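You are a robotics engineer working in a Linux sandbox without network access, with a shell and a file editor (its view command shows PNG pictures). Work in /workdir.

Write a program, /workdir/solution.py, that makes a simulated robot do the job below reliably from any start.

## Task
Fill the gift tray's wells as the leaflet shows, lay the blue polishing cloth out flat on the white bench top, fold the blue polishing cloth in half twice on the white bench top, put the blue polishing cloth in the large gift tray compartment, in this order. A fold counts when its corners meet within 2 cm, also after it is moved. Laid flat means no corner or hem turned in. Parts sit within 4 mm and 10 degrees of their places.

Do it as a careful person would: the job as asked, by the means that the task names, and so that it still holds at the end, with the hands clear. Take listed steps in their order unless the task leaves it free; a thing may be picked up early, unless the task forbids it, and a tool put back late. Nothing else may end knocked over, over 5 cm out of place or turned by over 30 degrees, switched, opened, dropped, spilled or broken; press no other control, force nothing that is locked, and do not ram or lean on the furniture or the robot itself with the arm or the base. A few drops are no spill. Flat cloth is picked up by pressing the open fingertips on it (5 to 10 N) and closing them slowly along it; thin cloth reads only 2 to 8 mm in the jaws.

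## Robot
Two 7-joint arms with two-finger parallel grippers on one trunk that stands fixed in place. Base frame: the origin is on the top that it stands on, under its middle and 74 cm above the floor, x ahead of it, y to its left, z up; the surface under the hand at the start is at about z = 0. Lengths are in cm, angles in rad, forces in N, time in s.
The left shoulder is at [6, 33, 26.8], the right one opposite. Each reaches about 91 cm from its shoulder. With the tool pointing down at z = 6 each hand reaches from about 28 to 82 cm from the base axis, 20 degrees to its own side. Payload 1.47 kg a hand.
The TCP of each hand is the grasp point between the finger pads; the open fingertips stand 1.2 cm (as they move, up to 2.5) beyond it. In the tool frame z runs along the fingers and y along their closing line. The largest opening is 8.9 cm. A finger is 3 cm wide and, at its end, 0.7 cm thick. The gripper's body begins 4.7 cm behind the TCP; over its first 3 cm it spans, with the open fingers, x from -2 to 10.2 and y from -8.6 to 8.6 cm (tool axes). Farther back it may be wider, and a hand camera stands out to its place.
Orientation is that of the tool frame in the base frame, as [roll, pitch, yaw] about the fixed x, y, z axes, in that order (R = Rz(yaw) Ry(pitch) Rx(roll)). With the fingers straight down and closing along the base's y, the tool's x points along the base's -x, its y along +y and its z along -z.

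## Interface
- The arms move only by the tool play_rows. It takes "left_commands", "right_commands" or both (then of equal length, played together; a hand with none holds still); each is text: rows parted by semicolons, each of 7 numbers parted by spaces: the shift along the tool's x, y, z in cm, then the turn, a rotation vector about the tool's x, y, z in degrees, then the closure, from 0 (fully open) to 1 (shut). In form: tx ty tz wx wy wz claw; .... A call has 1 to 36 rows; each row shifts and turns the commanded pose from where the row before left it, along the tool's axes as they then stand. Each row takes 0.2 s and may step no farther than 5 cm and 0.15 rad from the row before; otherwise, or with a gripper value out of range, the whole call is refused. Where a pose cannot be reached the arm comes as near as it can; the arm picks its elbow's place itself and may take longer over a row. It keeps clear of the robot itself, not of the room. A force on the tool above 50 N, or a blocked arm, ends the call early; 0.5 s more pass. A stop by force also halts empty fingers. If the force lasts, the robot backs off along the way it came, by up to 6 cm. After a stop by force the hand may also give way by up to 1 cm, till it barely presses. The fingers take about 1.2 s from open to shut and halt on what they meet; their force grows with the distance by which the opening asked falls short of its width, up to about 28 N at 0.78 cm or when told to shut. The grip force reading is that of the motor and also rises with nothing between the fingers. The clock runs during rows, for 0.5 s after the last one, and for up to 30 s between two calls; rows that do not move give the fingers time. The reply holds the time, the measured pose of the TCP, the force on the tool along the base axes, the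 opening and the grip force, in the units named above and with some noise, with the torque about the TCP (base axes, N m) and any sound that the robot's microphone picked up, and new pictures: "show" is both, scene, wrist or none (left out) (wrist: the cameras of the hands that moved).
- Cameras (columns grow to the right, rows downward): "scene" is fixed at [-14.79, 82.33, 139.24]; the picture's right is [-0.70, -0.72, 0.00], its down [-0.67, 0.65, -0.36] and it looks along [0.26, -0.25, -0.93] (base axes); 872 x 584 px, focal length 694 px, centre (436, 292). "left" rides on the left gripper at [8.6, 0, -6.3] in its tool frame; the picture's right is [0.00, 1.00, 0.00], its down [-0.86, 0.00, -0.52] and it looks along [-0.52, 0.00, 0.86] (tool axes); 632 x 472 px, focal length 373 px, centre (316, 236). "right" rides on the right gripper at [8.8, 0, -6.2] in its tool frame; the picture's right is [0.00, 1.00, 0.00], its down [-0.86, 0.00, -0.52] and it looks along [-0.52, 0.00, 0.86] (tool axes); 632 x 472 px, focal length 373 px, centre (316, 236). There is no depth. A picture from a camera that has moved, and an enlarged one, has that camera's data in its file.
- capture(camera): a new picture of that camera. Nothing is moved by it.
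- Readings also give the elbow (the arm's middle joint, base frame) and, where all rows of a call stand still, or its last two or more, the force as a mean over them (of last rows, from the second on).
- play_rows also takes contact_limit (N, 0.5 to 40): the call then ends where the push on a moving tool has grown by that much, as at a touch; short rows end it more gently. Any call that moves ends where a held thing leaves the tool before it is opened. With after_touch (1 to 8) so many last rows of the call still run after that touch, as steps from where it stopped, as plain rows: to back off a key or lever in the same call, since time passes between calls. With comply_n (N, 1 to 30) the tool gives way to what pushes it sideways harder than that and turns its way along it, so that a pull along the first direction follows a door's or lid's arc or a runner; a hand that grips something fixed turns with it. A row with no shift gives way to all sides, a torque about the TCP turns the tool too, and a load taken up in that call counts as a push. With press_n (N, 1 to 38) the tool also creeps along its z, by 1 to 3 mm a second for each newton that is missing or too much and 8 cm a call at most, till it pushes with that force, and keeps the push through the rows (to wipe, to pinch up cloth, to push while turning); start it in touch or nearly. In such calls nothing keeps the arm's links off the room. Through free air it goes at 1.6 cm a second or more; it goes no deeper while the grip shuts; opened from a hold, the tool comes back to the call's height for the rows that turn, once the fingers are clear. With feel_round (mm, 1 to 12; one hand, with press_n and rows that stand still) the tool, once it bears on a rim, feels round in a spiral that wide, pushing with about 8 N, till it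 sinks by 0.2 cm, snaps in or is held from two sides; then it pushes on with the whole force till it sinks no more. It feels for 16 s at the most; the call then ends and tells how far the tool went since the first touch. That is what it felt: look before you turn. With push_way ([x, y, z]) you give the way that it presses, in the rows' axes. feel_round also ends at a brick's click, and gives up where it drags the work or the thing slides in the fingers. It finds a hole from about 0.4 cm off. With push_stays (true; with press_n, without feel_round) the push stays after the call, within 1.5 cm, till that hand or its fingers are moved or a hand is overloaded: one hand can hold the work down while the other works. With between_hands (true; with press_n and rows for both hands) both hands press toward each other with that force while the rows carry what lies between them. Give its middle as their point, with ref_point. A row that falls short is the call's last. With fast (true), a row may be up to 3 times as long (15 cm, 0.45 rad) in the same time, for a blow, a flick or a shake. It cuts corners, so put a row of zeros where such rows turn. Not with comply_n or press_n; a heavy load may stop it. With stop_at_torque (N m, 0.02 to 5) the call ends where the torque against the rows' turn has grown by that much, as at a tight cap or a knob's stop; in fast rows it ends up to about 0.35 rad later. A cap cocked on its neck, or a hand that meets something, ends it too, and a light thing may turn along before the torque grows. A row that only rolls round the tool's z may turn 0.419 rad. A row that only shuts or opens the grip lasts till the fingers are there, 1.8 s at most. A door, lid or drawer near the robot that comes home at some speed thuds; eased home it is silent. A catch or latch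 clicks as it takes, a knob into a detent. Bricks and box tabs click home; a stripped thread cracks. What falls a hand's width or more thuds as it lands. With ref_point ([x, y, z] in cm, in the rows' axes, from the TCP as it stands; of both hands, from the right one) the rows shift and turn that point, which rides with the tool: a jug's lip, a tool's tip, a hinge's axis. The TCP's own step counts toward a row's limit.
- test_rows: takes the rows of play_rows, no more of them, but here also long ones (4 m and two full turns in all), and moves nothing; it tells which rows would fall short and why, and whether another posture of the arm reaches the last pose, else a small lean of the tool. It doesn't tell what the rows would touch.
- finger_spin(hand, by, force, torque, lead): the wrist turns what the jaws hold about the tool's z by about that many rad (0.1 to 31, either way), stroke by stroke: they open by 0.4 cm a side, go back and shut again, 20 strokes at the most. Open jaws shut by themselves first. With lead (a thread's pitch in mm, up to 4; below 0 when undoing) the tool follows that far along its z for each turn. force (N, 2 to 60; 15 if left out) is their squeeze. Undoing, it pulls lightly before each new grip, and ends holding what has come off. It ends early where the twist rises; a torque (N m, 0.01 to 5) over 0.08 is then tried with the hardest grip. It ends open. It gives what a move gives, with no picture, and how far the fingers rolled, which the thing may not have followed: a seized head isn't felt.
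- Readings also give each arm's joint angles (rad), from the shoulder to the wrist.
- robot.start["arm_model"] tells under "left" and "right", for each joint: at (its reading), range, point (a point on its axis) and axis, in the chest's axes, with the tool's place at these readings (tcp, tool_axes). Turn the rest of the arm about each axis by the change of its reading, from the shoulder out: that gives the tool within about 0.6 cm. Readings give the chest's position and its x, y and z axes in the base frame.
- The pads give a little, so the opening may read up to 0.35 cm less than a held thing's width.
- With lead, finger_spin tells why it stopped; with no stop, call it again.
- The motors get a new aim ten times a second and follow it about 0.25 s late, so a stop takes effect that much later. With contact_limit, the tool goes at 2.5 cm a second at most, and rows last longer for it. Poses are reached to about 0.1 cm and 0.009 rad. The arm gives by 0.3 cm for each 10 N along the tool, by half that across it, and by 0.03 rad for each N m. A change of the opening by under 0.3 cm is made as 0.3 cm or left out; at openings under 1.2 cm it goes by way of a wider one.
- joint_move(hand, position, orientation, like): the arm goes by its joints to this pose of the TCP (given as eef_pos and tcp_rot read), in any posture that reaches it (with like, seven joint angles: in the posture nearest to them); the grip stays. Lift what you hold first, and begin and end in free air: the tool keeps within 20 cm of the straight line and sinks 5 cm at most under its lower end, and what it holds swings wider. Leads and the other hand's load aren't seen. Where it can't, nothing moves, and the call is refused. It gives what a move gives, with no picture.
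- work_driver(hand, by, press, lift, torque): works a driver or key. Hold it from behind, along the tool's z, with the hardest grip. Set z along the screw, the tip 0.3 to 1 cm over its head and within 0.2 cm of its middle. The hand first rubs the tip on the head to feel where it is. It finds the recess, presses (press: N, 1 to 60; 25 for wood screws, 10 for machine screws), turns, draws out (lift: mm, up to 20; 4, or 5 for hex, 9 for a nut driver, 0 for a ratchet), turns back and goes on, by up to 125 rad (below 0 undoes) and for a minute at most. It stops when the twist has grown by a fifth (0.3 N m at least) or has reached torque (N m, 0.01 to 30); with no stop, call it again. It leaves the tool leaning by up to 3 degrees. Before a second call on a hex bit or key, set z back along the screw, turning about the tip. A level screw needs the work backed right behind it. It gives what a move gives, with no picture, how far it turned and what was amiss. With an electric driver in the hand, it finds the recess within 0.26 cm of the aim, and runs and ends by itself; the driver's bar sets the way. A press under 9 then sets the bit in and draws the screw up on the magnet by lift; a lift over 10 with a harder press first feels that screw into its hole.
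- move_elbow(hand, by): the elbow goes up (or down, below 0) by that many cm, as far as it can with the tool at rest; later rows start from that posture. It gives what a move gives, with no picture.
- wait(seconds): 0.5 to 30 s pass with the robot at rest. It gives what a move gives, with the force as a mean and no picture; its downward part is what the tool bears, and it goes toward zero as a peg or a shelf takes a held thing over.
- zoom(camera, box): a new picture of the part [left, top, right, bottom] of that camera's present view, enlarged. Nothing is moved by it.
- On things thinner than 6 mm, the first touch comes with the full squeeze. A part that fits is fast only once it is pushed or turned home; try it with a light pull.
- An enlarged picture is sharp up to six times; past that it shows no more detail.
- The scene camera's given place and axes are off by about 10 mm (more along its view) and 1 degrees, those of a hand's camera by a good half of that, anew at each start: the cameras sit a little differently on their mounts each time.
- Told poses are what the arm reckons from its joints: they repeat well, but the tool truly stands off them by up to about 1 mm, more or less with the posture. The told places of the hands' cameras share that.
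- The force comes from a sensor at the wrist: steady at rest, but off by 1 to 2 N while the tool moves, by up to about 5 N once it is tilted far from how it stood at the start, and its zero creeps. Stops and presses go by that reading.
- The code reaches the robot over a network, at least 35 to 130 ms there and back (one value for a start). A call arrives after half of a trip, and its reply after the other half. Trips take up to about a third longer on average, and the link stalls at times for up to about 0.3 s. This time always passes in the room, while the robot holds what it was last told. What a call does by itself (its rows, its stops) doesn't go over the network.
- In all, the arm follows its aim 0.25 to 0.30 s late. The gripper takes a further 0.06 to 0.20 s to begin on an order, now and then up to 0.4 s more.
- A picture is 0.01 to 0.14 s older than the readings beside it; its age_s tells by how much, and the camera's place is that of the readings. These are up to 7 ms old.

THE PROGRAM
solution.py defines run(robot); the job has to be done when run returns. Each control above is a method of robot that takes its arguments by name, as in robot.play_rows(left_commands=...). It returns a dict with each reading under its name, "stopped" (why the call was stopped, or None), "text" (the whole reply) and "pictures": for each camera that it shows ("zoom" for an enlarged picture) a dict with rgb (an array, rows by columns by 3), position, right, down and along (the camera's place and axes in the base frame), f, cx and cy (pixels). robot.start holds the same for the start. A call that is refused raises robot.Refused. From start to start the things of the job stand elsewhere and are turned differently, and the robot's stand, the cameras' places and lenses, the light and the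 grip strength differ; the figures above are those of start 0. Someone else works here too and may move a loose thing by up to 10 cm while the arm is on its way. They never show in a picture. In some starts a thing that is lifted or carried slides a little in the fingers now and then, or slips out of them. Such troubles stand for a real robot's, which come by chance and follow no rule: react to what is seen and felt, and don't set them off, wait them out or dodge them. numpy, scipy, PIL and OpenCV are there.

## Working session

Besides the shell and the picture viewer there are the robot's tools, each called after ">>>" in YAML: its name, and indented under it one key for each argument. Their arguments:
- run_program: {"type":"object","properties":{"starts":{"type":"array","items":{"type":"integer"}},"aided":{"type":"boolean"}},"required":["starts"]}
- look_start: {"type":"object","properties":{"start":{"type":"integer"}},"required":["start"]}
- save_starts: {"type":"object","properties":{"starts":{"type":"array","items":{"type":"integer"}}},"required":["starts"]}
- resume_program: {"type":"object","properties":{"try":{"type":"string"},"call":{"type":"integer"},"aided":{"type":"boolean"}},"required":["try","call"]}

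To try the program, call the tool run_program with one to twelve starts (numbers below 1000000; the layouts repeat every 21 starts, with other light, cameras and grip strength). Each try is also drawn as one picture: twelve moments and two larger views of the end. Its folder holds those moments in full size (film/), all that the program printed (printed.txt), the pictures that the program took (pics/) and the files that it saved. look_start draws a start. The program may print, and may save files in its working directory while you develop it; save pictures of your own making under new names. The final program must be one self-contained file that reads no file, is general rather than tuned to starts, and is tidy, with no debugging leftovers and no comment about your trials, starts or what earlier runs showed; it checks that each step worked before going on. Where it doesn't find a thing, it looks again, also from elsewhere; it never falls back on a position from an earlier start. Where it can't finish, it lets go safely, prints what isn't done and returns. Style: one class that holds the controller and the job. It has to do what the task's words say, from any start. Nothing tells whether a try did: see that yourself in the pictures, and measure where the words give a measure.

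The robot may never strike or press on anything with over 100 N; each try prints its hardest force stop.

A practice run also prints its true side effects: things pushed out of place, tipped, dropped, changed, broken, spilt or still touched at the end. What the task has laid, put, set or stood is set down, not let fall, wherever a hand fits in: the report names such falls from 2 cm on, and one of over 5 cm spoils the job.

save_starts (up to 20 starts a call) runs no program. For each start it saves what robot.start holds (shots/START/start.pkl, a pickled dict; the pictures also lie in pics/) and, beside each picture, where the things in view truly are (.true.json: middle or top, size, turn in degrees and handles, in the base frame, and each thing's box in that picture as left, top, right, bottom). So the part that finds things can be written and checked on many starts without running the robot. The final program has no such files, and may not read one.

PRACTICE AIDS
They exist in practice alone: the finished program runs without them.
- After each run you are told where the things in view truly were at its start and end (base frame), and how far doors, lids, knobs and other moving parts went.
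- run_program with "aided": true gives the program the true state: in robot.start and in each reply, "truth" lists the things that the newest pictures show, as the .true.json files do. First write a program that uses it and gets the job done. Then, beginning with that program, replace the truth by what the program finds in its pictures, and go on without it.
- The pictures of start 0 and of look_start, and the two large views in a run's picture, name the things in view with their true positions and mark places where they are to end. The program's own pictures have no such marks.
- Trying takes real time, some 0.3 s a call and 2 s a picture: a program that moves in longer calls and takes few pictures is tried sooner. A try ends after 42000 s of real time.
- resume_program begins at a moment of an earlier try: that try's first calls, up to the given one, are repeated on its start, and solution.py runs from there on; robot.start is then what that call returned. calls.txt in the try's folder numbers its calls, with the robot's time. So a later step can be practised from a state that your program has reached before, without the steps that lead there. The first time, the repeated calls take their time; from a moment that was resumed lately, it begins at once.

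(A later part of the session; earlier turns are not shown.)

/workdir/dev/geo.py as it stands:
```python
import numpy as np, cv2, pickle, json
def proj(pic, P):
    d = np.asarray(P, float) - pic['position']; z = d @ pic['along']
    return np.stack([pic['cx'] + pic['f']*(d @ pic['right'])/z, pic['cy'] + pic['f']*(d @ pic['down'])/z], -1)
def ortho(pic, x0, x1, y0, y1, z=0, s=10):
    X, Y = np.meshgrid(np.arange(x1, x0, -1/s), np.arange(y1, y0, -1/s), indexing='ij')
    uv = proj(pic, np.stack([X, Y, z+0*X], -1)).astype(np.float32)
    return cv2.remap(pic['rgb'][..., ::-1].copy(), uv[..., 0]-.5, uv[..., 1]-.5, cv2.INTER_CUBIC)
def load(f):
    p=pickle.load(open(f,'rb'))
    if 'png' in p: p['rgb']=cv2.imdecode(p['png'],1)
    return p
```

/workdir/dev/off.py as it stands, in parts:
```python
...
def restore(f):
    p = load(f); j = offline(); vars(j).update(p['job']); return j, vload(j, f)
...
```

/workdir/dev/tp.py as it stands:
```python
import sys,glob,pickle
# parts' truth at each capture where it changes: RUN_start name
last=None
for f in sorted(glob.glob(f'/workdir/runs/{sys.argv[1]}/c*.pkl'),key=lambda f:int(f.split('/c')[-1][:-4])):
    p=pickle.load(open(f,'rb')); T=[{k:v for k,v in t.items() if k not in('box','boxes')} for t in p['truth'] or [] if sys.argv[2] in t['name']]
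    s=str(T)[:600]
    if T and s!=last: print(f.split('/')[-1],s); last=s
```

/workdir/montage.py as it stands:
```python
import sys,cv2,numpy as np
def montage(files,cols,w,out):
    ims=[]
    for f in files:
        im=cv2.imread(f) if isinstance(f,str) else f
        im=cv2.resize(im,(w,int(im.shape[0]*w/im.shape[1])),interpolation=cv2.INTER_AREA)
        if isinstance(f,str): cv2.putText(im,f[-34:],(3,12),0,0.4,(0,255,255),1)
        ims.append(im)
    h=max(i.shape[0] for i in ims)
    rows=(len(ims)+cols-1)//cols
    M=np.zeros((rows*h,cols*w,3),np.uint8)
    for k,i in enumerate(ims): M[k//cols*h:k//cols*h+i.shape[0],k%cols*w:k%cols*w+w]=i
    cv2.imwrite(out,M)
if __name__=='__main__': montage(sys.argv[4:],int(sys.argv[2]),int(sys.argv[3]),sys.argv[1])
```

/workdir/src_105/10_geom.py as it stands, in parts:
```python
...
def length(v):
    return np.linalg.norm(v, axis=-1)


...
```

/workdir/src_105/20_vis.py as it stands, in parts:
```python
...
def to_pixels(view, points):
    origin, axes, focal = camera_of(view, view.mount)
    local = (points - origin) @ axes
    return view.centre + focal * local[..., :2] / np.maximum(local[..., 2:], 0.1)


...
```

```bash
cd /workdir && python3 - <<'E'
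exec(open('/workdir/dev/off.py').read())
ims=[]
for r,n,name in (('101_start70',160,'thimble'),('102_start1',80,'phial'),('105_start78',212,'ring'),('101_start64',82,'pot'),('096_start60',151,'ring'),('105_start83',103,'thimble')):
    fs=[f for f in sorted(glob.glob(f'/workdir/runs/{r}/c*.pkl')) if int(f.split('/c')[-1][:-4])>n][:5]
    T=[t for f in fs for t in load(f)['truth'] or [] if name in t['name'] and t['tilt']>3][-1]; print(r,[f[-7:-4] for f in fs],{k:T[k] for k in('centre','yaw','tilt','foot_top_z')})
    for f in fs:
        j,v=restore(f); q=to_pixels(v,np.array(T['centre'])); s=int(9*v.focal/length(v.origin-T['centre']))
        ims.append(cv2.resize(cv2.getRectSubPix(v.rgb[...,::-1].copy(),(s,s),tuple(map(float,q))),(200,200),interpolation=cv2.INTER_CUBIC))
montage(ims,5,200,'/workdir/tmp/a.png')
E
```

```text
101_start70 ['164', '168', '171', '174', '177'] {'centre': [28.4, 76.8, 2.6], 'yaw': -131.0, 'tilt': 94, 'foot_top_z': [1.2, 4.1]}
102_start1 ['084', '088', '091', '094', '097'] {'centre': [31.4, 59.9, 1.3], 'yaw': -132.0, 'tilt': 90, 'foot_top_z': [-0.5, 3.1]}
105_start78 ['216', '220', '223', '226', '229'] {'centre': [21.1, 63.1, 3.3], 'yaw': -114.0, 'tilt': 7, 'foot_top_z': [1.6, 5.1]}Traceback (most recent call last):
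  File "<stdin>", line 5, in <module>
IndexError: list index out of range
```

View /workdir/tmp/a.png

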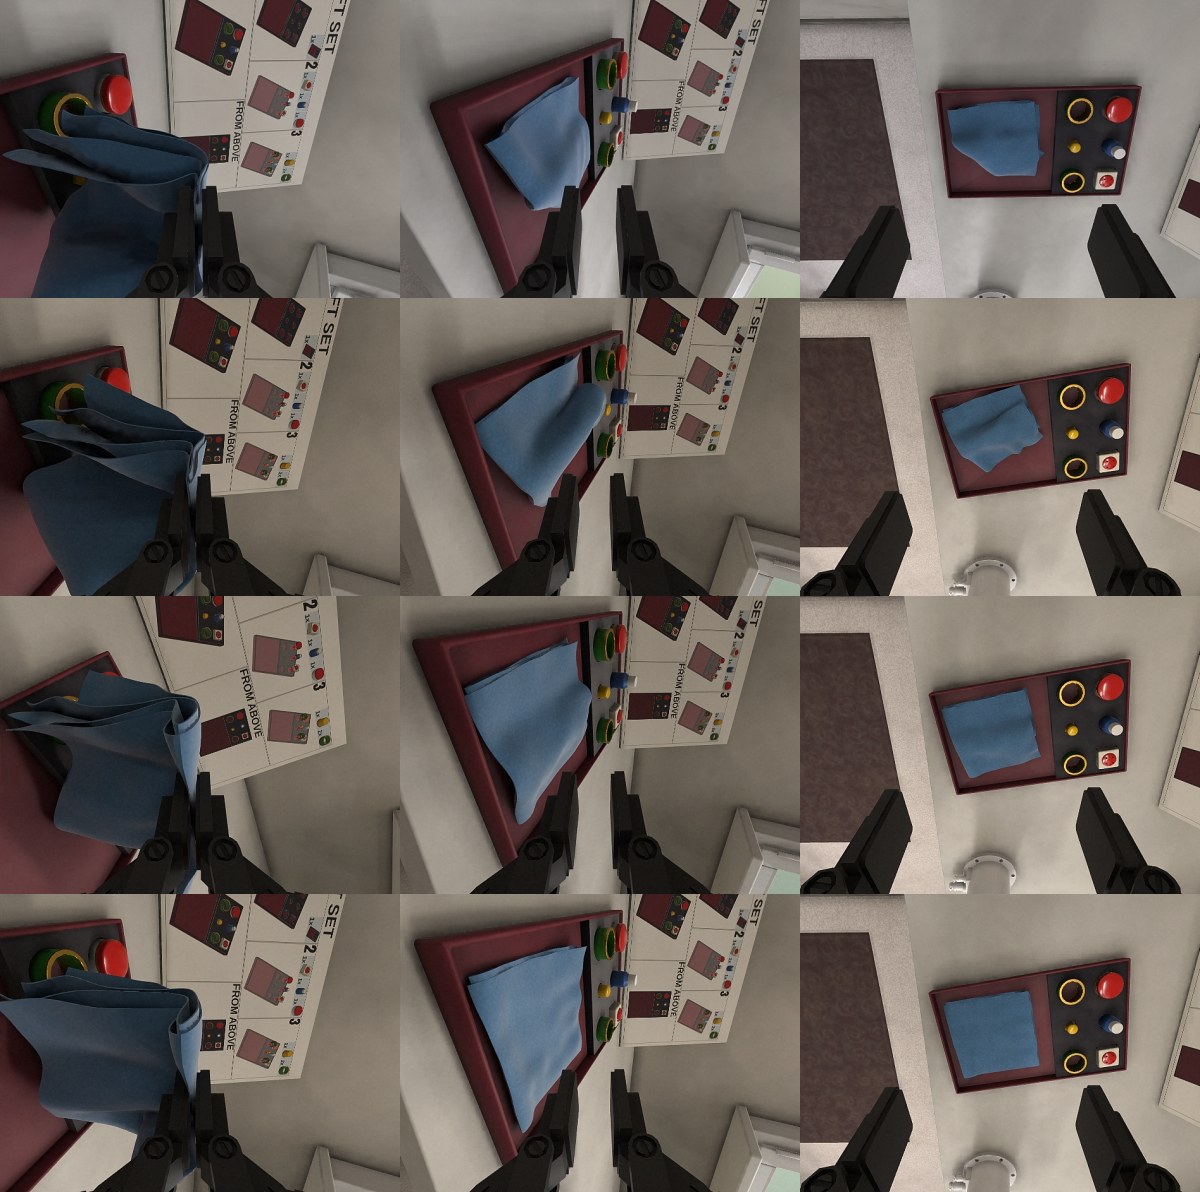

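```bash
cd /workdir && python3 dev/tp.py 101_start64 pot | tail -2 | cut -c1-300; python3 dev/tp.py 096_start60 ring | tail -2 | cut -c1-400; cat > dev/fallen.py <<'E'
exec(open('/workdir/dev/off.py').read())
CASES=[]
for r,n,name in (('101_start70',160,'thimble'),('102_start1',80,'phial'),('105_start78',212,'ring'),('101_start64',82,'pot'),('096_start60',151,'ring'),('105_start83',103,'thimble')):
    fs=[f for f in sorted(glob.glob(f'/workdir/runs/{r}/c*.pkl')) if int(f.split('/c')[-1][:-4])>n][:10]
    T=sorted([t for f in fs for t in load(f)['truth'] or [] if name in t['name']],key=lambda t:t.get('tilt',0))[-1]
    CASES.append((r,name,fs,T))
E
python3 - <<'E'
exec(open('/workdir/dev/fallen.py').read())
ims=[]
for r,name,fs,T in CASES:
    print(r,{k:T[k] for k in('centre','yaw','tilt','foot_top_z')})
    for f in fs[:5]:
        j,v=restore(f); q=to_pixels(v,np.array(T['centre'])); s=int(9*v.focal/length(v.origin-T['centre']))
        ims.append(cv2.resize(cv2.getRectSubPix(v.rgb[...,::-1].copy(),(s,s),tuple(map(float,q))),(200,200),interpolation=cv2.INTER_CUBIC))
montage(ims,5,200,'/workdir/tmp/a.png')
E
```

```text
c004.pkl [{'name': 'pill pot', 'centre': [35.2, 41.5, 1.6], 'size': [4.0, 4.0, 3.1], 'yaw': -100.0, 'tilt': 0, 'foot_top_z': [0.0, 3.1]}]
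c177.pkl [{'name': 'napkin ring', 'centre': [48.6, 33.9, 1.9], 'size': [4.0, 3.8, 2.8], 'yaw': 16.0, 'tilt': 90, 'foot_top_z': [-0.8, 4.6]}]
c183.pkl [{'name': 'napkin ring', 'centre': [48.6, 33.9, 1.9], 'size': [4.0, 3.8, 2.8], 'yaw': 16.0, 'tilt': 90, 'foot_top_z': [-0.8, 4.6]}, {'name': 'napkin ring', 'centre': [20.3, 76.0, 1.9], 'size': [4.0, 3.8, 2.8], 'yaw': -103.0, 'tilt': 0, 'foot_top_z': [0.5, 3.3]}]Traceback (most recent call last):
  File "<stdin>", line 1, in <module>
  File "<string>", line 5, in <module>
IndexError: list index out of range
```

View /workdir/tmp/a.png

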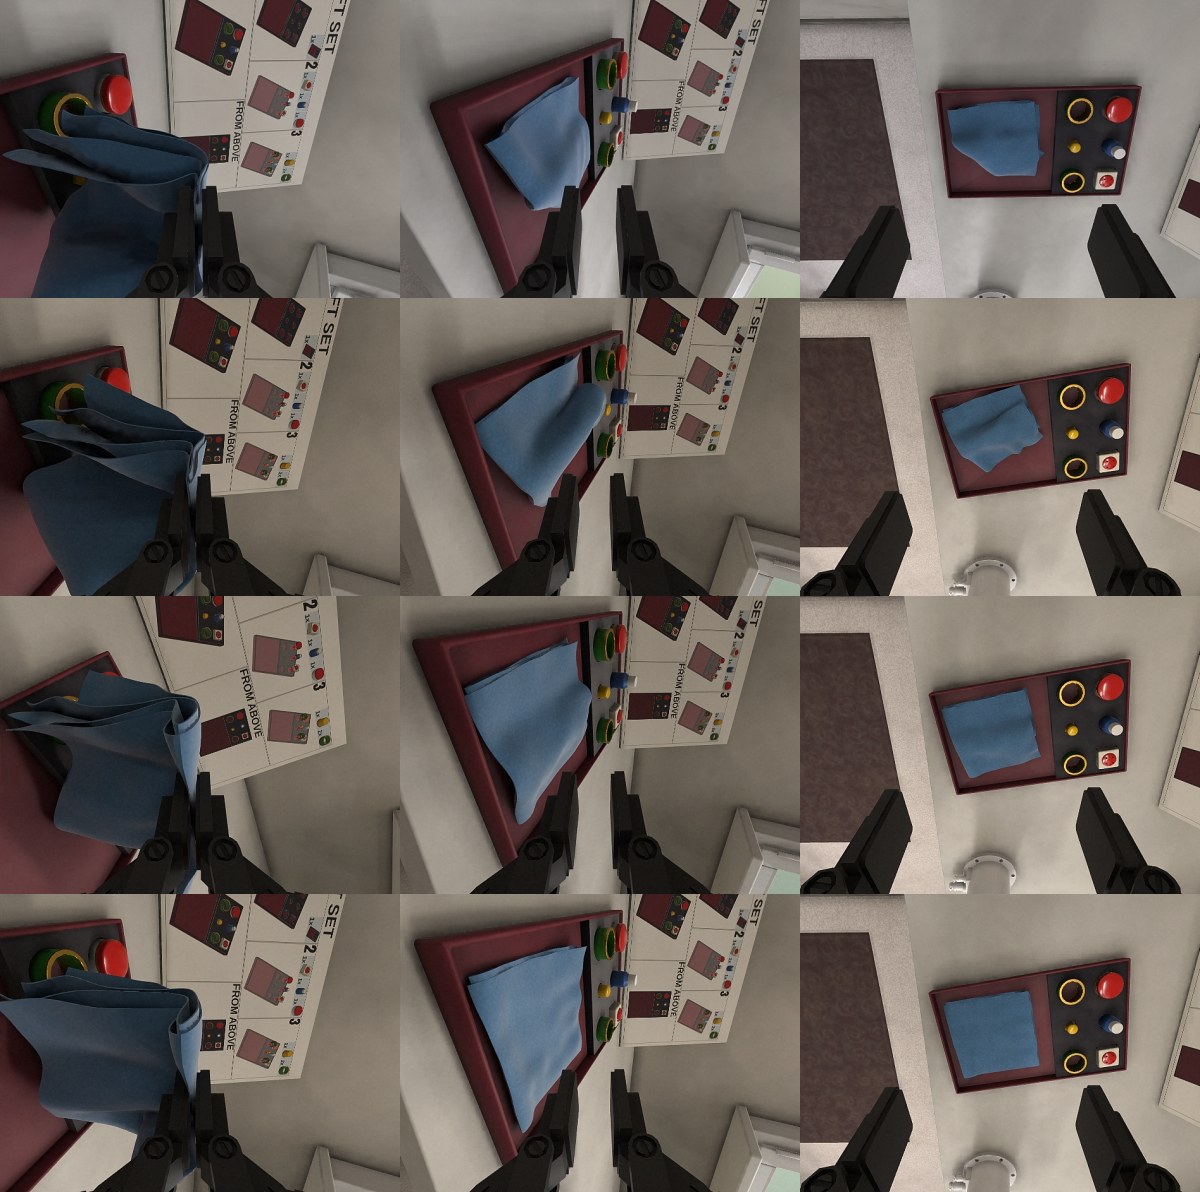

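```bash
cd /workdir && ls && wc -l src/* && cat mk.sh && cat src/00_head.py src/10_geom.py src/20_vis.py
```

```text
__pycache__
dev
l.sh
mk.sh
montage.py
pics
runs
s.sh
shots
solution.py
src
src_077
src_078
src_091
src_094
src_096
src_100
src_101
src_105
start0
tab.py
tmp
v.sh
   75 src/00_head.py
  126 src/10_geom.py
  276 src/20_vis.py
  202 src/30_core.py
   95 src/40_look.py
  237 src/50_parts.py
  344 src/60_cloth.py
  119 src/70_fold.py
   43 src/80_job.py
 1517 total
cat src/[0-8]*.py dev/dbg.py "$@" > solution.py; python3 -m py_compile solution.py
"""Pack a gift set: seat six parts in the tray, then spread, fold and stow the cloth.

Lengths are in cm and angles in degrees. A hand pose is the vector
[x, y, z, yaw, lean_x, lean_y]: yaw is the heading that the hand's camera looks along,
and lean is the way and the angle by which the wrist leans from upright.
"""
from contextlib import contextmanager, suppress
from types import SimpleNamespace

import cv2
import numpy as np
from scipy.optimize import least_squares
from scipy.spatial.transform import Rotation

STEPS = ["filling the wells", "laying the cloth out flat", "folding it twice", "putting it in the large compartment"]

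# The robot.
LEFT, RIGHT = "left", "right"
OTHER = {LEFT: RIGHT, RIGHT: LEFT}
SHOULDER = {LEFT: np.array([6.0, 33.0, 26.8]), RIGHT: np.array([6.0, -33.0, 26.8])}
LINKS = np.array([[0, 0, 0], [0, 0, 0], [0, 0, 29.3], [5.25, 0, 0], [-7.75, 0, 34.26], [0, 0, 0], [-7.6, 0, 9.7], [0, 0, 14.98]])
JOINT_SENSE = {LEFT: np.array([-1, 1, -1, 1, -1, 1, -1]), RIGHT: np.ones(7)}
JOINT_RANGE = np.array([[-3.0, -2.0, -3.0, 0.6, -3.0, -1.6, -2.9], [3.0, 2.0, 3.0, 3.15, 3.0, 3.0, 2.9]])
ARM_SPHERES = [  # link, centre in that link's frame, radius
    [3, 0, -2, 0, 7.5], [3, -7.75, -2, 1.3, 6.0], [3, -7.75, 0, 8.3, 5.2], [3, -7.75, 0, 12, 5.0],
    [4, 0, 0, -19, 5.0], [4, 0, -1, -16, 4.8], [4, 0, -2, -13, 4.8], [4, 0, -3.5, -10, 4.7], [4, 0, -5, -7, 4.6],
    [4, 0, -5, -3.5, 4.6], [4, 0, -5, 0, 4.6], [5, 0, 0, 0, 4.8], [5, -3.8, 0, 0, 4.6],
    [7, 0, 0, -27, 4.4], [7, 0, 0, -23.5, 4.4], [7, 0, 0, -20, 4.4], [7, 0, 0, -16, 4.4],
    [7, 0, -2, -11, 4.0], [7, 0, 2, -11, 4.0], [7, 5.5, 0, -10, 1.5], [7, 8.7, 0, -6.3, 2.3], [7, 10, 0, -8.4, 2.4]]
OPEN = 8.9

# The fixed room: walls and the window sill that overhangs the bench.
BACK_WALL_X, SIDE_WALL_Y, FRONT_EDGE_X = 63.6, 103.0, -4.4
SILL = np.array([[42.0, -200.0, 36.3], [70.0, 29.7, 39.6]])

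# The leaflet's dark drawings, as [leftward, up its slope] from the middle of its foot.
LEAFLET_SLOPE = np.array([0.454, 0.0, 0.891])
LEAFLET_DRAWINGS = np.array([[[11.5, 12.9], [4.4, 11.0], [8.5, 1.5], [15.8, 4.0]],
                             [[-6.8, 11.7], [-13.1, 11.7], [-13.1, 1.3], [-6.8, 1.3]],
                             [[14.3, 24.2], [8.7, 22.8], [12.2, 14.6], [17.8, 16.2]]])

# The tray, in its own frame: x points from the large compartment to the wells.
TRAY_HALF, TRAY_RIM, FOAM_TOP, TRAY_FLOOR = np.array([16.25, 10.0]), 2.2, 1.52, 0.45
COMPARTMENT = np.array([-6.25, 0.0])

# The leaflet's plan in the order of its steps: the part, its well's middle and half its width.
WELLS = [SimpleNamespace(kind=kind, xy=np.array(xy), half=half) for kind, xy, half in [
    ("brooch", (12.7, -6.4), 1.87), ("phial", (12.7, 0.0), 1.37), ("pot", (12.7, 6.4), 2.1),
    ("thimble", (6.6, 0.0), 1.04), ("ring", (6.6, 6.4), 2.1), ("ring", (6.6, -6.4), 2.1)]]

# Each part's size, and the [z, radius] outlines of its coloured piece and of the rest, where that may bound the colour.
PARTS = {kind: SimpleNamespace(width=width, height=height, profile=profile, rest=rest) for kind, width, height, profile, rest in [
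    ("brooch", 3.6, 2.5, [[2.38, 1.2], [2.53, 1.11]], None),
    ("phial", 2.6, 5.2, [[0.0, 1.05], [3.2, 1.27]], [[3.82, 0.92], [5.1, 0.95]]),
    ("pot", 4.0, 3.1, [[2.0, 1.87], [2.58, 1.95]], None),
    ("thimble", 2.0, 2.7, [[-0.2, 0.84], [2.3, 0.82]], None),
    ("ring", 4.0, 2.8, [[2.52, 2.01], [2.6, 2.01]], [[0.05, 2.0], [2.6, 2.01]])]}
GRASP_HEIGHT, CARRY_LIFT = 1.2, 4.6

# Where the hands wait and look from, and how far aside they go to look again.
HOME = {LEFT: np.array([32.0, 58.0, 24.0, -135.0, 0.0, 0.0]), RIGHT: np.array([27.0, -4.0, 26.0, -120.0, 0.0, 0.0])}
PARKED = np.array([30.0, -30.0, 24.0, -150.0, 0.0, 0.0])
SURVEY_POSES = [[22, 70, 32, 0, -22, 0], [32, 52, 34, -90, 0, -18], [20, 83, 34, -90, 0, -18]]
NUDGES = [(0.0, 0.0), (-5.0, -9.0), (6.0, -3.0)]

# The cloth is worked in the lane: the strip of bench, as [x, y, heading], that both hands reach.
CLOTH_SIDE, OVERHANG = 28.7, 3.0
FOLD_GRIPS = [11.5, 9.5]  # how far from the flat cloth's middle the hands pinch it, and where they try next
CORNER_SIDE = 2.3  # how far off its middle, toward its loose corners, the folded cloth is gripped
FLAT_TOLERANCES = np.interp(range(28), [0, 18, 27], [0.65, 0.8, 1.3])  # what a flat corner may lack, in each round of spreading
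CLOTH_TRIES = 4
LANE = np.array([34.7, 25.0, -24.0])
SIDE = {LEFT: 1, RIGHT: -1}
LOOKOUTS = {LEFT: [[32, 22, 44, -114, -9, -19], [41, 38, 44, -114, -7, -15], [24, 62, 40, -90, 0, -16], [8, 72, 40, -90, 0, 0]],
            RIGHT: [[29, 23, 28, -90, 0, -10], [29, 12, 26, -255, 0, 0]]}


def unit(v):
    v = np.asarray(v, float)
    return v / np.maximum(np.linalg.norm(v, axis=-1, keepdims=True), 1e-9)


def length(v):
    return np.linalg.norm(v, axis=-1)


def heading(v):
    v = np.asarray(v, float)
    return np.degrees(np.arctan2(v[..., 1], v[..., 0]))


def toward(angle):
    return np.stack([np.cos(np.radians(angle)), np.sin(np.radians(angle))], -1)


def wrap(angle, period=360.0):
    return (angle + period / 2) % period - period / 2


def turned(points, angle):
    return np.asarray(points, float) @ np.array([toward(angle), toward(angle + 90)])


def pose_at(xy, z, yaw, lean=(0.0, 0.0)):
    return np.array([xy[0], xy[1], z, yaw, lean[0], lean[1]], float)


def raised(pose, z):
    return pose_at(pose, z, pose[3], pose[4:])


def axes_of(poses):
    """The tool's axes (as columns) for one pose or an array of them."""
    poses = np.asarray(poses, float)
    zero = np.zeros_like(poses[..., 0])
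    lean = Rotation.from_rotvec(np.stack([-poses[..., 5], poses[..., 4], zero], -1), degrees=True)
    spin = Rotation.from_rotvec(np.stack([zero, zero, poses[..., 3]], -1), degrees=True)
    return (lean * spin).as_matrix() * [-1.0, 1.0, -1.0]


def pose_of(position, axes):
    up = -axes[:, 2]
    lean = unit(up[:2]) * np.degrees(np.arctan2(length(up[:2]), up[2]))
    spin = axes_of(pose_at(position, 0, 0, lean)).T @ axes
    return pose_at(position, position[2], -heading(spin[:, 0]), lean)


def fingertip(width):
    """How far the fingertips stand beyond the TCP at this opening."""
    return np.sqrt(5.5 ** 2 - (width / 2 - 0.8) ** 2) - 2.94


def tip_pose(xy, z, yaw, lean=(0.0, 0.0), width=0.2):
    """The pose that has the middle of the fingertips at this place."""
    pose = pose_at(xy, z, yaw, lean)
    pose[:3] -= fingertip(width) * axes_of(pose)[:, 2]
    return pose


def shifted(pose, xy=(0.0, 0.0), z=0.0):
    return pose + pose_at(xy, z, 0.0)


def box_distance(points, low, high):
    """Signed distance to an axis-parallel box."""
    beyond = np.maximum(np.asarray(low) - points, points - np.asarray(high))
    return length(np.maximum(beyond, 0)) + np.minimum(beyond.max(-1), 0)


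def link_frames(hand, joints):
    """The origin and the axes of each link and, last, of the tool."""
    origin, frame = SHOULDER[hand], np.eye(3)
    origins, frames = [], []
    for index, (offset, angle) in enumerate(zip(LINKS, np.r_[joints * JOINT_SENSE[hand], np.pi])):
        c, s = np.cos(angle), np.sin(angle)
        origin = origin + frame @ offset
        frame = frame @ ([[c, 0, s], [0, 1, 0], [-s, 0, c]] if index in (1, 3, 5) else [[c, -s, 0], [s, c, 0], [0, 0, 1]])
        origins.append(origin)
        frames.append(frame)
    return np.array(origins), np.array(frames)


def sweep(hand, joints, poses, width, load):
    """Foresee the arm on its way through the poses, turning its joints as little as it can.

    Gives the spheres that cover it at each pose, and how much room its joints have left.
    """
    tip, half = fingertip(width), width / 2
    spheres = ARM_SPHERES + load
    for side in (-1, 1):
        spheres += [[7, x, side * (half + 0.3), tip - 0.5, 0.5] for x in (-1.1, 0, 1.1)]
        spheres += [[7, x, side * (half + 0.5), tip - 2.2, 0.8] for x in (-0.8, 0.8)]
        spheres += [[7, 0, side * (half + 0.9), tip - 4.4, 1.6], [7, 0, side * (half + 2.2), tip - 7, 2.0]]
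    spheres = np.array(spheres) * [1, 1, JOINT_SENSE[hand][0], 1, 1]
    link = spheres[:, 0].astype(int)
    joints = np.array(joints)
    origins, frames = link_frames(hand, joints)
    centres, room = [], []
    for pose, axes in zip(poses, axes_of(poses)):
        for _ in range(4):
            hinges = frames[range(7), :, [2, 1, 2, 1, 2, 1, 2]] * JOINT_SENSE[hand][:, None]
            jacobian = np.c_[np.cross(hinges, origins[7] - origins[:7]), 20 * hinges].T
            error = np.r_[pose[:3] - origins[7], 10 * np.cross(frames[7].T, axes.T).sum(0)]
            joints += jacobian.T @ np.linalg.solve(jacobian @ jacobian.T + 0.5 * np.eye(6), error)
            origins, frames = link_frames(hand, joints)
            short = length(pose[:3] - origins[7])
            if short < 0.2:
                break
        centres.append(origins[link] + np.einsum("nij,nj->ni", frames[link], spheres[:, 1:4]))
        room.append(-short if short > 0.5 else 12 * min(*(joints - JOINT_RANGE[0]), *(JOINT_RANGE[1] - joints)))
    return SimpleNamespace(centres=np.array(centres), radii=spheres[:, 4], room=np.array(room), joints=joints)


def lean_to_reach(xy):
    """How the left wrist has to lean outward for the fingers to reach a place near the arm's own foot."""
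    out = xy - SHOULDER[LEFT][:2]
    return np.interp(length(out), [13, 24], [28, 0]) * unit(out)


def in_lane(along, across=0.0):
    return LANE[:2] + turned([along, across], LANE[2])


def contrast(a, b):
    """How far one colour channel outweighs another, damped in the dark."""
    return (a - b) / np.maximum(a + b + 8, 40)


def camera_of(view, mount):
    """A hand camera's origin, axes and focal length, set right by how it sits on its mount."""
    axes = view.axes @ Rotation.from_rotvec(mount[3:6], degrees=True).as_matrix()
    return view.origin + view.axes @ mount[:3], axes, view.focal * (1 + mount[6] / 100)


def to_pixels(view, points):
    origin, axes, focal = camera_of(view, view.mount)
    local = (points - origin) @ axes
    return view.centre + focal * local[..., :2] / np.maximum(local[..., 2:], 0.1)


def to_level(view, pixels, z, mount=None):
    """Where the pixels' rays pass the height z, or each of several heights."""
    origin, axes, focal = camera_of(view, view.mount if mount is None else mount)
    rays = np.c_[(pixels - view.centre) / focal, np.ones(len(pixels))] @ axes.T
    slopes = rays[:, :2] / np.minimum(rays[:, 2:], -0.05)
    return origin[:2] + np.multiply.outer(z - origin[2], slopes)


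def sample(view, image, points):
    """The image's values at a two-dimensional array of points; 0 out of view."""
    pixels = to_pixels(view, points).astype(np.float32) - 0.5
    return cv2.remap(image.astype(np.float32), np.clip(pixels, -9, 9999), None, cv2.INTER_LINEAR)


def under(image, pixels):
    return image[pixels[..., 1].astype(int), pixels[..., 0].astype(int)]


def at_height(xy, z):
    return np.concatenate([xy, np.broadcast_to(z, np.shape(xy)[:-1])[..., None]], -1)


def resampled(polygon, count):
    """Evenly spaced points round a closed polygon."""
    ring = np.vstack([polygon, polygon[:1]])
    along = np.r_[0, np.cumsum(length(np.diff(ring, axis=0)))]
    marks = np.linspace(0, along[-1], count, endpoint=False)
    return np.stack([np.interp(marks, along, coordinate) for coordinate in ring.T], -1)


def outlines(view, strength, level, convex=False):
    """The outline, in pixels, of each patch that is stronger than the level and wholly in view."""
    fine = np.uint8(cv2.resize(strength, None, fx=3, fy=3) > level)
    for contour in cv2.findContours(fine, cv2.RETR_LIST, cv2.CHAIN_APPROX_NONE)[0]:
        inside = contour.min() > 3 and (contour < np.array(fine.shape[::-1]) - 4).all()
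        if inside and cv2.contourArea(contour, oriented=True) < -400:
            yield (resampled((cv2.convexHull(contour) if convex else contour)[:, 0], 48) + 0.5) / 3


def area(points):
    return cv2.contourArea(np.float32(points))


def robust_fit(errors, guess):
    """Least squares that stray points can't pull aside."""
    change = np.zeros(len(guess))
    for scale in (0.5, 0.08):
        fit = least_squares(lambda x: errors(guess + x), change, loss="cauchy", f_scale=scale, max_nfev=40)
        change = fit.x
    return SimpleNamespace(x=guess + change, fun=fit.fun)


def grid(low, high, step):
    return np.stack(np.meshgrid(*map(np.arange, low, high + step / 2, step)), -1).reshape(-1, len(step))


def best_match(images, points, weights, low, high):
    """The [x, y, heading] at which a thing's weighted points best suit the views' images, and how well."""
    def rated(poses):
        flat = poses[:, None, :2] + points[:, :1] * toward(poses[:, 2:]) + points[:, 1:2] * toward(poses[:, 2:] + 90)
        seen = np.zeros((len(poses), *weights.shape))
        for view, image in images:
            seen += sample(view, image, at_height(flat, points[:, 2]))
        return np.clip(seen, -1, 1).reshape(len(poses), -1) @ weights.ravel() / abs(weights).sum()

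    step = np.array([2.5, 2.5, 10.0])
    poses = grid(low, high, step)
    for kept in (20, 10, 3, 3):
        step = step / 2
        poses = (poses[np.argsort(-rated(poses))[:kept], None] + grid(-2 * step, 2 * step, step)).reshape(-1, 3)
    scores = rated(poses)
    return poses[scores > scores.max() - 1e-3].mean(0), scores.max()


def border(corners, shift):
    """Points along a polygon's sides, shifted outward."""
    ends = np.roll(corners, 1, 0)
    normals = unit(turned(ends - corners, 90))
    normals *= np.sign(((corners - corners.mean(0)) * normals).sum(1))[:, None]
    return (np.linspace(corners, ends, 8)[1:-1] + shift * normals).reshape(-1, 2)


def darkness(view):
    return np.where(view.light < 0.33, 1.0, -1.0) * view.clear


def find_leaflet(views):
    shifts = (-2.2, -0.7, 0.7, 2.2)
    face = np.vstack([border(drawing, shift) for shift in shifts for drawing in LEAFLET_DRAWINGS])
    points = face[:, :1] * [0, 1, 0] + face[:, 1:] * LEAFLET_SLOPE
    weights = np.repeat(-np.sign(shifts), len(points) // len(shifts))
    pose, score = best_match([(view, darkness(view)) for view in views], points, weights, [28, 30, -30], [56, 95, 30])
    return pose if score > 0.5 else None


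def find_tray(views):
    """Roughly where the tray is: a dark oblong on the white top, red at the compartment's end."""
    shifts = (-2.5, -0.8, 1.2, 3.0)
    flat = np.vstack([border(TRAY_HALF * [[1, 1], [1, -1], [-1, -1], [-1, 1]], shift) for shift in shifts])
    dark = np.repeat(-np.sign(shifts), len(flat) // len(shifts))
    weights = np.c_[dark, (dark > 0) * np.sign(3.0 - flat[:, 0]) / 2]
    images = [(view, np.dstack([darkness(view), np.sign(view.red - 0.15) * view.clear])) for view in views]
    pose, score = best_match(images, at_height(flat, FOAM_TOP), weights, [8, 40, -90], [45, 95, 90])
    return pose if score > 0.5 else None


def well_sightings(views, tray, wells):
    """Pair the red floors that the views show with the wells of a tray that lies about there."""
    sightings = []
    for view in views:
        for pixels in outlines(view, view.red, 0.11):
            inside = (pixels + pixels.mean(0)) / 2
            if np.median(under(view.red, inside)) > 0.42 or np.median(under(view.yellow, inside)) > 0.08:
                continue
            light = under(view.light * view.clear, pixels)
            local = turned(to_level(view, pixels, 1.0) - tray[:2], -tray[2])
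            for well in wells:
                if length(local.mean(0) - well.xy) < 2.8 and 1.3 < area(local) / well.half ** 2 < 4.2:
                    sightings.append((view, well, pixels[light > 0.55 * np.percentile(light, 85)]))
    return sightings


def well_errors(sightings, tray, mount=None):
    """How far each sighted outline lies from its well's rim or, where that hides nothing, its foot."""
    errors = []
    for view, well, pixels in sightings:
        local = turned(to_level(view, pixels, np.array([TRAY_FLOOR, FOAM_TOP]), mount) - tray[:2], -tray[2]) - well.xy
        errors.append((abs(local).max(-1) if well.kind == "brooch" else length(local)).max(0) - well.half)
    return np.concatenate(errors)


def part_colour(view, kind):
    """How strongly each pixel has this part's colour, and the strength at which the part begins."""
    if kind in ("brooch", "pot"):
        return view.red - np.maximum(view.yellow, -3 * view.yellow), 0.26
    if kind == "phial":
        return np.minimum(view.blue, 4 * (view.red - view.yellow) + 0.12), 0.14
    return np.minimum(view.yellow, 4 * view.red + 0.15), 0.18


def part_errors(view, part, pixels, xy, floor):
    """How far an outline lies from that of an upright part.

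    Its foot, where the colour fades, counts less; over the dark tray the colour bleeds outward.
    """
    bleed = (floor > 0) * 1.7 * length(view.origin - [*xy, 2.0]) / view.focal

    def distance(profile):
        levels = np.linspace(*profile, 12)
        gaps = length(to_level(view, pixels, floor + levels[:, 0]) - xy) - levels[:, 1:]
        return gaps.min(0), levels[gaps.argmin(0), 0]

    errors, z = distance(np.add(part.profile, [0, bleed]))
    errors = errors * np.where((z < 1.0) & (errors < 0), 0.3, 1.0)
    if part.rest:
        rest = distance(part.rest)[0]
        errors = np.where((abs(rest) < abs(errors)) & (abs(errors) > 0.3), rest, errors)
    return errors


def stands_out(view, kind, pixels):
    """Whether a patch is more than a shade within cloth or lining of a like colour."""
    halo = np.clip(1.35 * pixels - 0.35 * pixels.mean(0), 0, 2 * view.centre - 1)
    return np.median(under({"brooch": view.red, "phial": view.blue}.get(kind, view.yellow), halo)) < 0.13


def brooch_heading(view, xy, floor):
    """The heading at which all four sides of a square meet edges of the brooch's top."""
    angles = np.arange(0.0, 360.0, 0.5)
    out, along = toward(angles)[:, None], toward(angles + 90)[:, None] * np.linspace(-1.5, 1.5, 16)[:, None]
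    shades = np.array([sample(view, view.light, at_height(xy + radius * out + along, floor + 2.1)).mean(1)
                       for radius in np.arange(1.55, 2.1, 0.04)])
    edges = np.sqrt(abs(shades[2:] - shades[:-2]).max(0))
    return angles[edges.reshape(4, -1).sum(0).argmax()]


def top_view(view, image, middle, half, z, cell=0.2):
    """The image as seen from straight above at the height z, and the place of each of its cells."""
    marks = np.arange(-half, half, cell)
    places = middle + np.dstack(np.meshgrid(marks, marks))
    return sample(view, image, at_height(places, z)), places


def largest_patch(mask):
    count, labels, stats, _ = cv2.connectedComponentsWithStats(np.uint8(mask))
    return np.uint8(labels == 1 + stats[1:, cv2.CC_STAT_AREA].argmax()) if count > 1 else np.uint8(mask)


def heap_cylinders(view, mask, height):
    """Upright cylinders that cover a heap of cloth, which rises from its edges."""
    above, places = top_view(view, mask, view.origin[:2], 45, 1.0, 0.5)
    heap = largest_patch(cv2.morphologyEx(np.uint8(above > 0.5), cv2.MORPH_OPEN, np.ones((3, 3))))
    depth = 0.5 * cv2.distanceTransform(heap, cv2.DIST_L2, 3)[::4, ::4]
    if (depth > 0).sum() < 12:
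        return []
    return [[*xy, 1.2, height * min(1.0, 0.1 + inward / 5)] for xy, inward in zip(places[::4, ::4][depth > 0], depth[depth > 0])]


def cloth_cells(view):
    """Cell by cell of the bench: 1 where the view shows blue, -1 where it shows none, else 0."""
    return top_view(view, np.sign(view.blue - 0.15) * view.clear, [30.0, 42.0], 54, 0.3, 0.12)


def shape_of(mask, places):
    """A patch of cloth as it lies: its outline, its area and points all over it."""
    contour = max(cv2.findContours(mask, cv2.RETR_EXTERNAL, cv2.CHAIN_APPROX_NONE)[0], key=len)
    outline, points = under(places, contour[:, 0]), places[mask > 0]
    return SimpleNamespace(outline=outline, points=points, middle=points.mean(0), area=area(outline))


def tip_of(cloth, reach):
    """The outline's point of greatest reach, and the heading from there into the cloth."""
    xy = cloth.outline[reach.argmax()]
    return SimpleNamespace(xy=xy, inward=heading(cloth.points[length(cloth.points - xy) < 5.0].mean(0) - xy))


def corners_of(cloth, about=LANE[2]):
    """The cloth's four outermost tips: far left, far right, near right, near left."""
    turn = about + wrap(cv2.minAreaRect(np.float32(cloth.outline))[2] - about, 90)
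    return [tip_of(cloth, cloth.outline @ toward(turn + angle)) for angle in (45, -45, -135, 135)]


def frame_of(cloth, about=LANE[2]):
    """The quadrilateral along the cloth's four sides, and how far the outline strays from it."""
    tips, lines = np.array([tip.xy for tip in corners_of(cloth, about)]), []
    for a, b in zip(tips, np.roll(tips, -1, 0)):
        side = cloth.outline[length(cloth.outline - np.linspace(a, b, 25)[3:-3, None]).argmin(1)]
        dx, dy, x, y = cv2.fitLine(np.float32(side), cv2.DIST_L1, 0, 0.01, 0.01).ravel()
        lines.append([dy, -dx, dx * y - dy * x])
    meetings = np.cross(lines, np.roll(lines, 1, 0))
    corners = meetings[:, :2] / (meetings[:, 2:] + 1e-9)
    gaps = length(cloth.outline - np.vstack([corners, resampled(corners, 200)])[:, None])
    return SimpleNamespace(corners=corners, middle=corners.mean(0), sides=length(corners - np.roll(corners, -1, 0)),
                           heading=heading([1, 1, -1, -1] @ corners), skew=np.ptp(length(corners[:2] - corners[2:])),
                           stray=max(gaps.min(0).max(), gaps.min(1).max()))


def hem_flaws(cloth, turn):
    """Where the hem that lies this way is turned in, from its narrow end on: the places to reach, and what it lacks."""
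    frame = frame_of(cloth)
    way = frame.heading + turn
    along, across = turned(cloth.outline, -way).T
    _, low, high, _ = np.sort(frame.corners @ toward(way + 90))
    stations = np.linspace(low + 2.2, high - 2.2, 5)
    ends = along[np.argsort(abs(across - stations[:, None]))[:, :16]]
    lacks, edges = CLOTH_SIDE - np.ptp(ends, axis=1), turned(np.c_[ends.max(1), stations], way)
    lacks *= lacks.min() + ends.max() - ends.max(1) > lacks / 2
    flaws = [SimpleNamespace(xy=edge + lack * toward(way), inward=way + 180, lack=lack) for lack, edge in zip(lacks, edges) if lack > 1.0]
    return flaws[::1 if lacks[0] < lacks[-1] else -1]


def corner_flaw(cloth, way, most=np.inf):
    """The place that the corner pointing this way should reach, and what it lacks: the blunter it is, the wider its end."""
    along, across = turned(cloth.points, -way).T
    end = along > along.max() - 2.0
    lack = min(end.mean() * cloth.area / 4 - 1, most)
    return SimpleNamespace(xy=turned([along.max() + lack, across[end].mean()], way), inward=way + 180, lack=lack)
```

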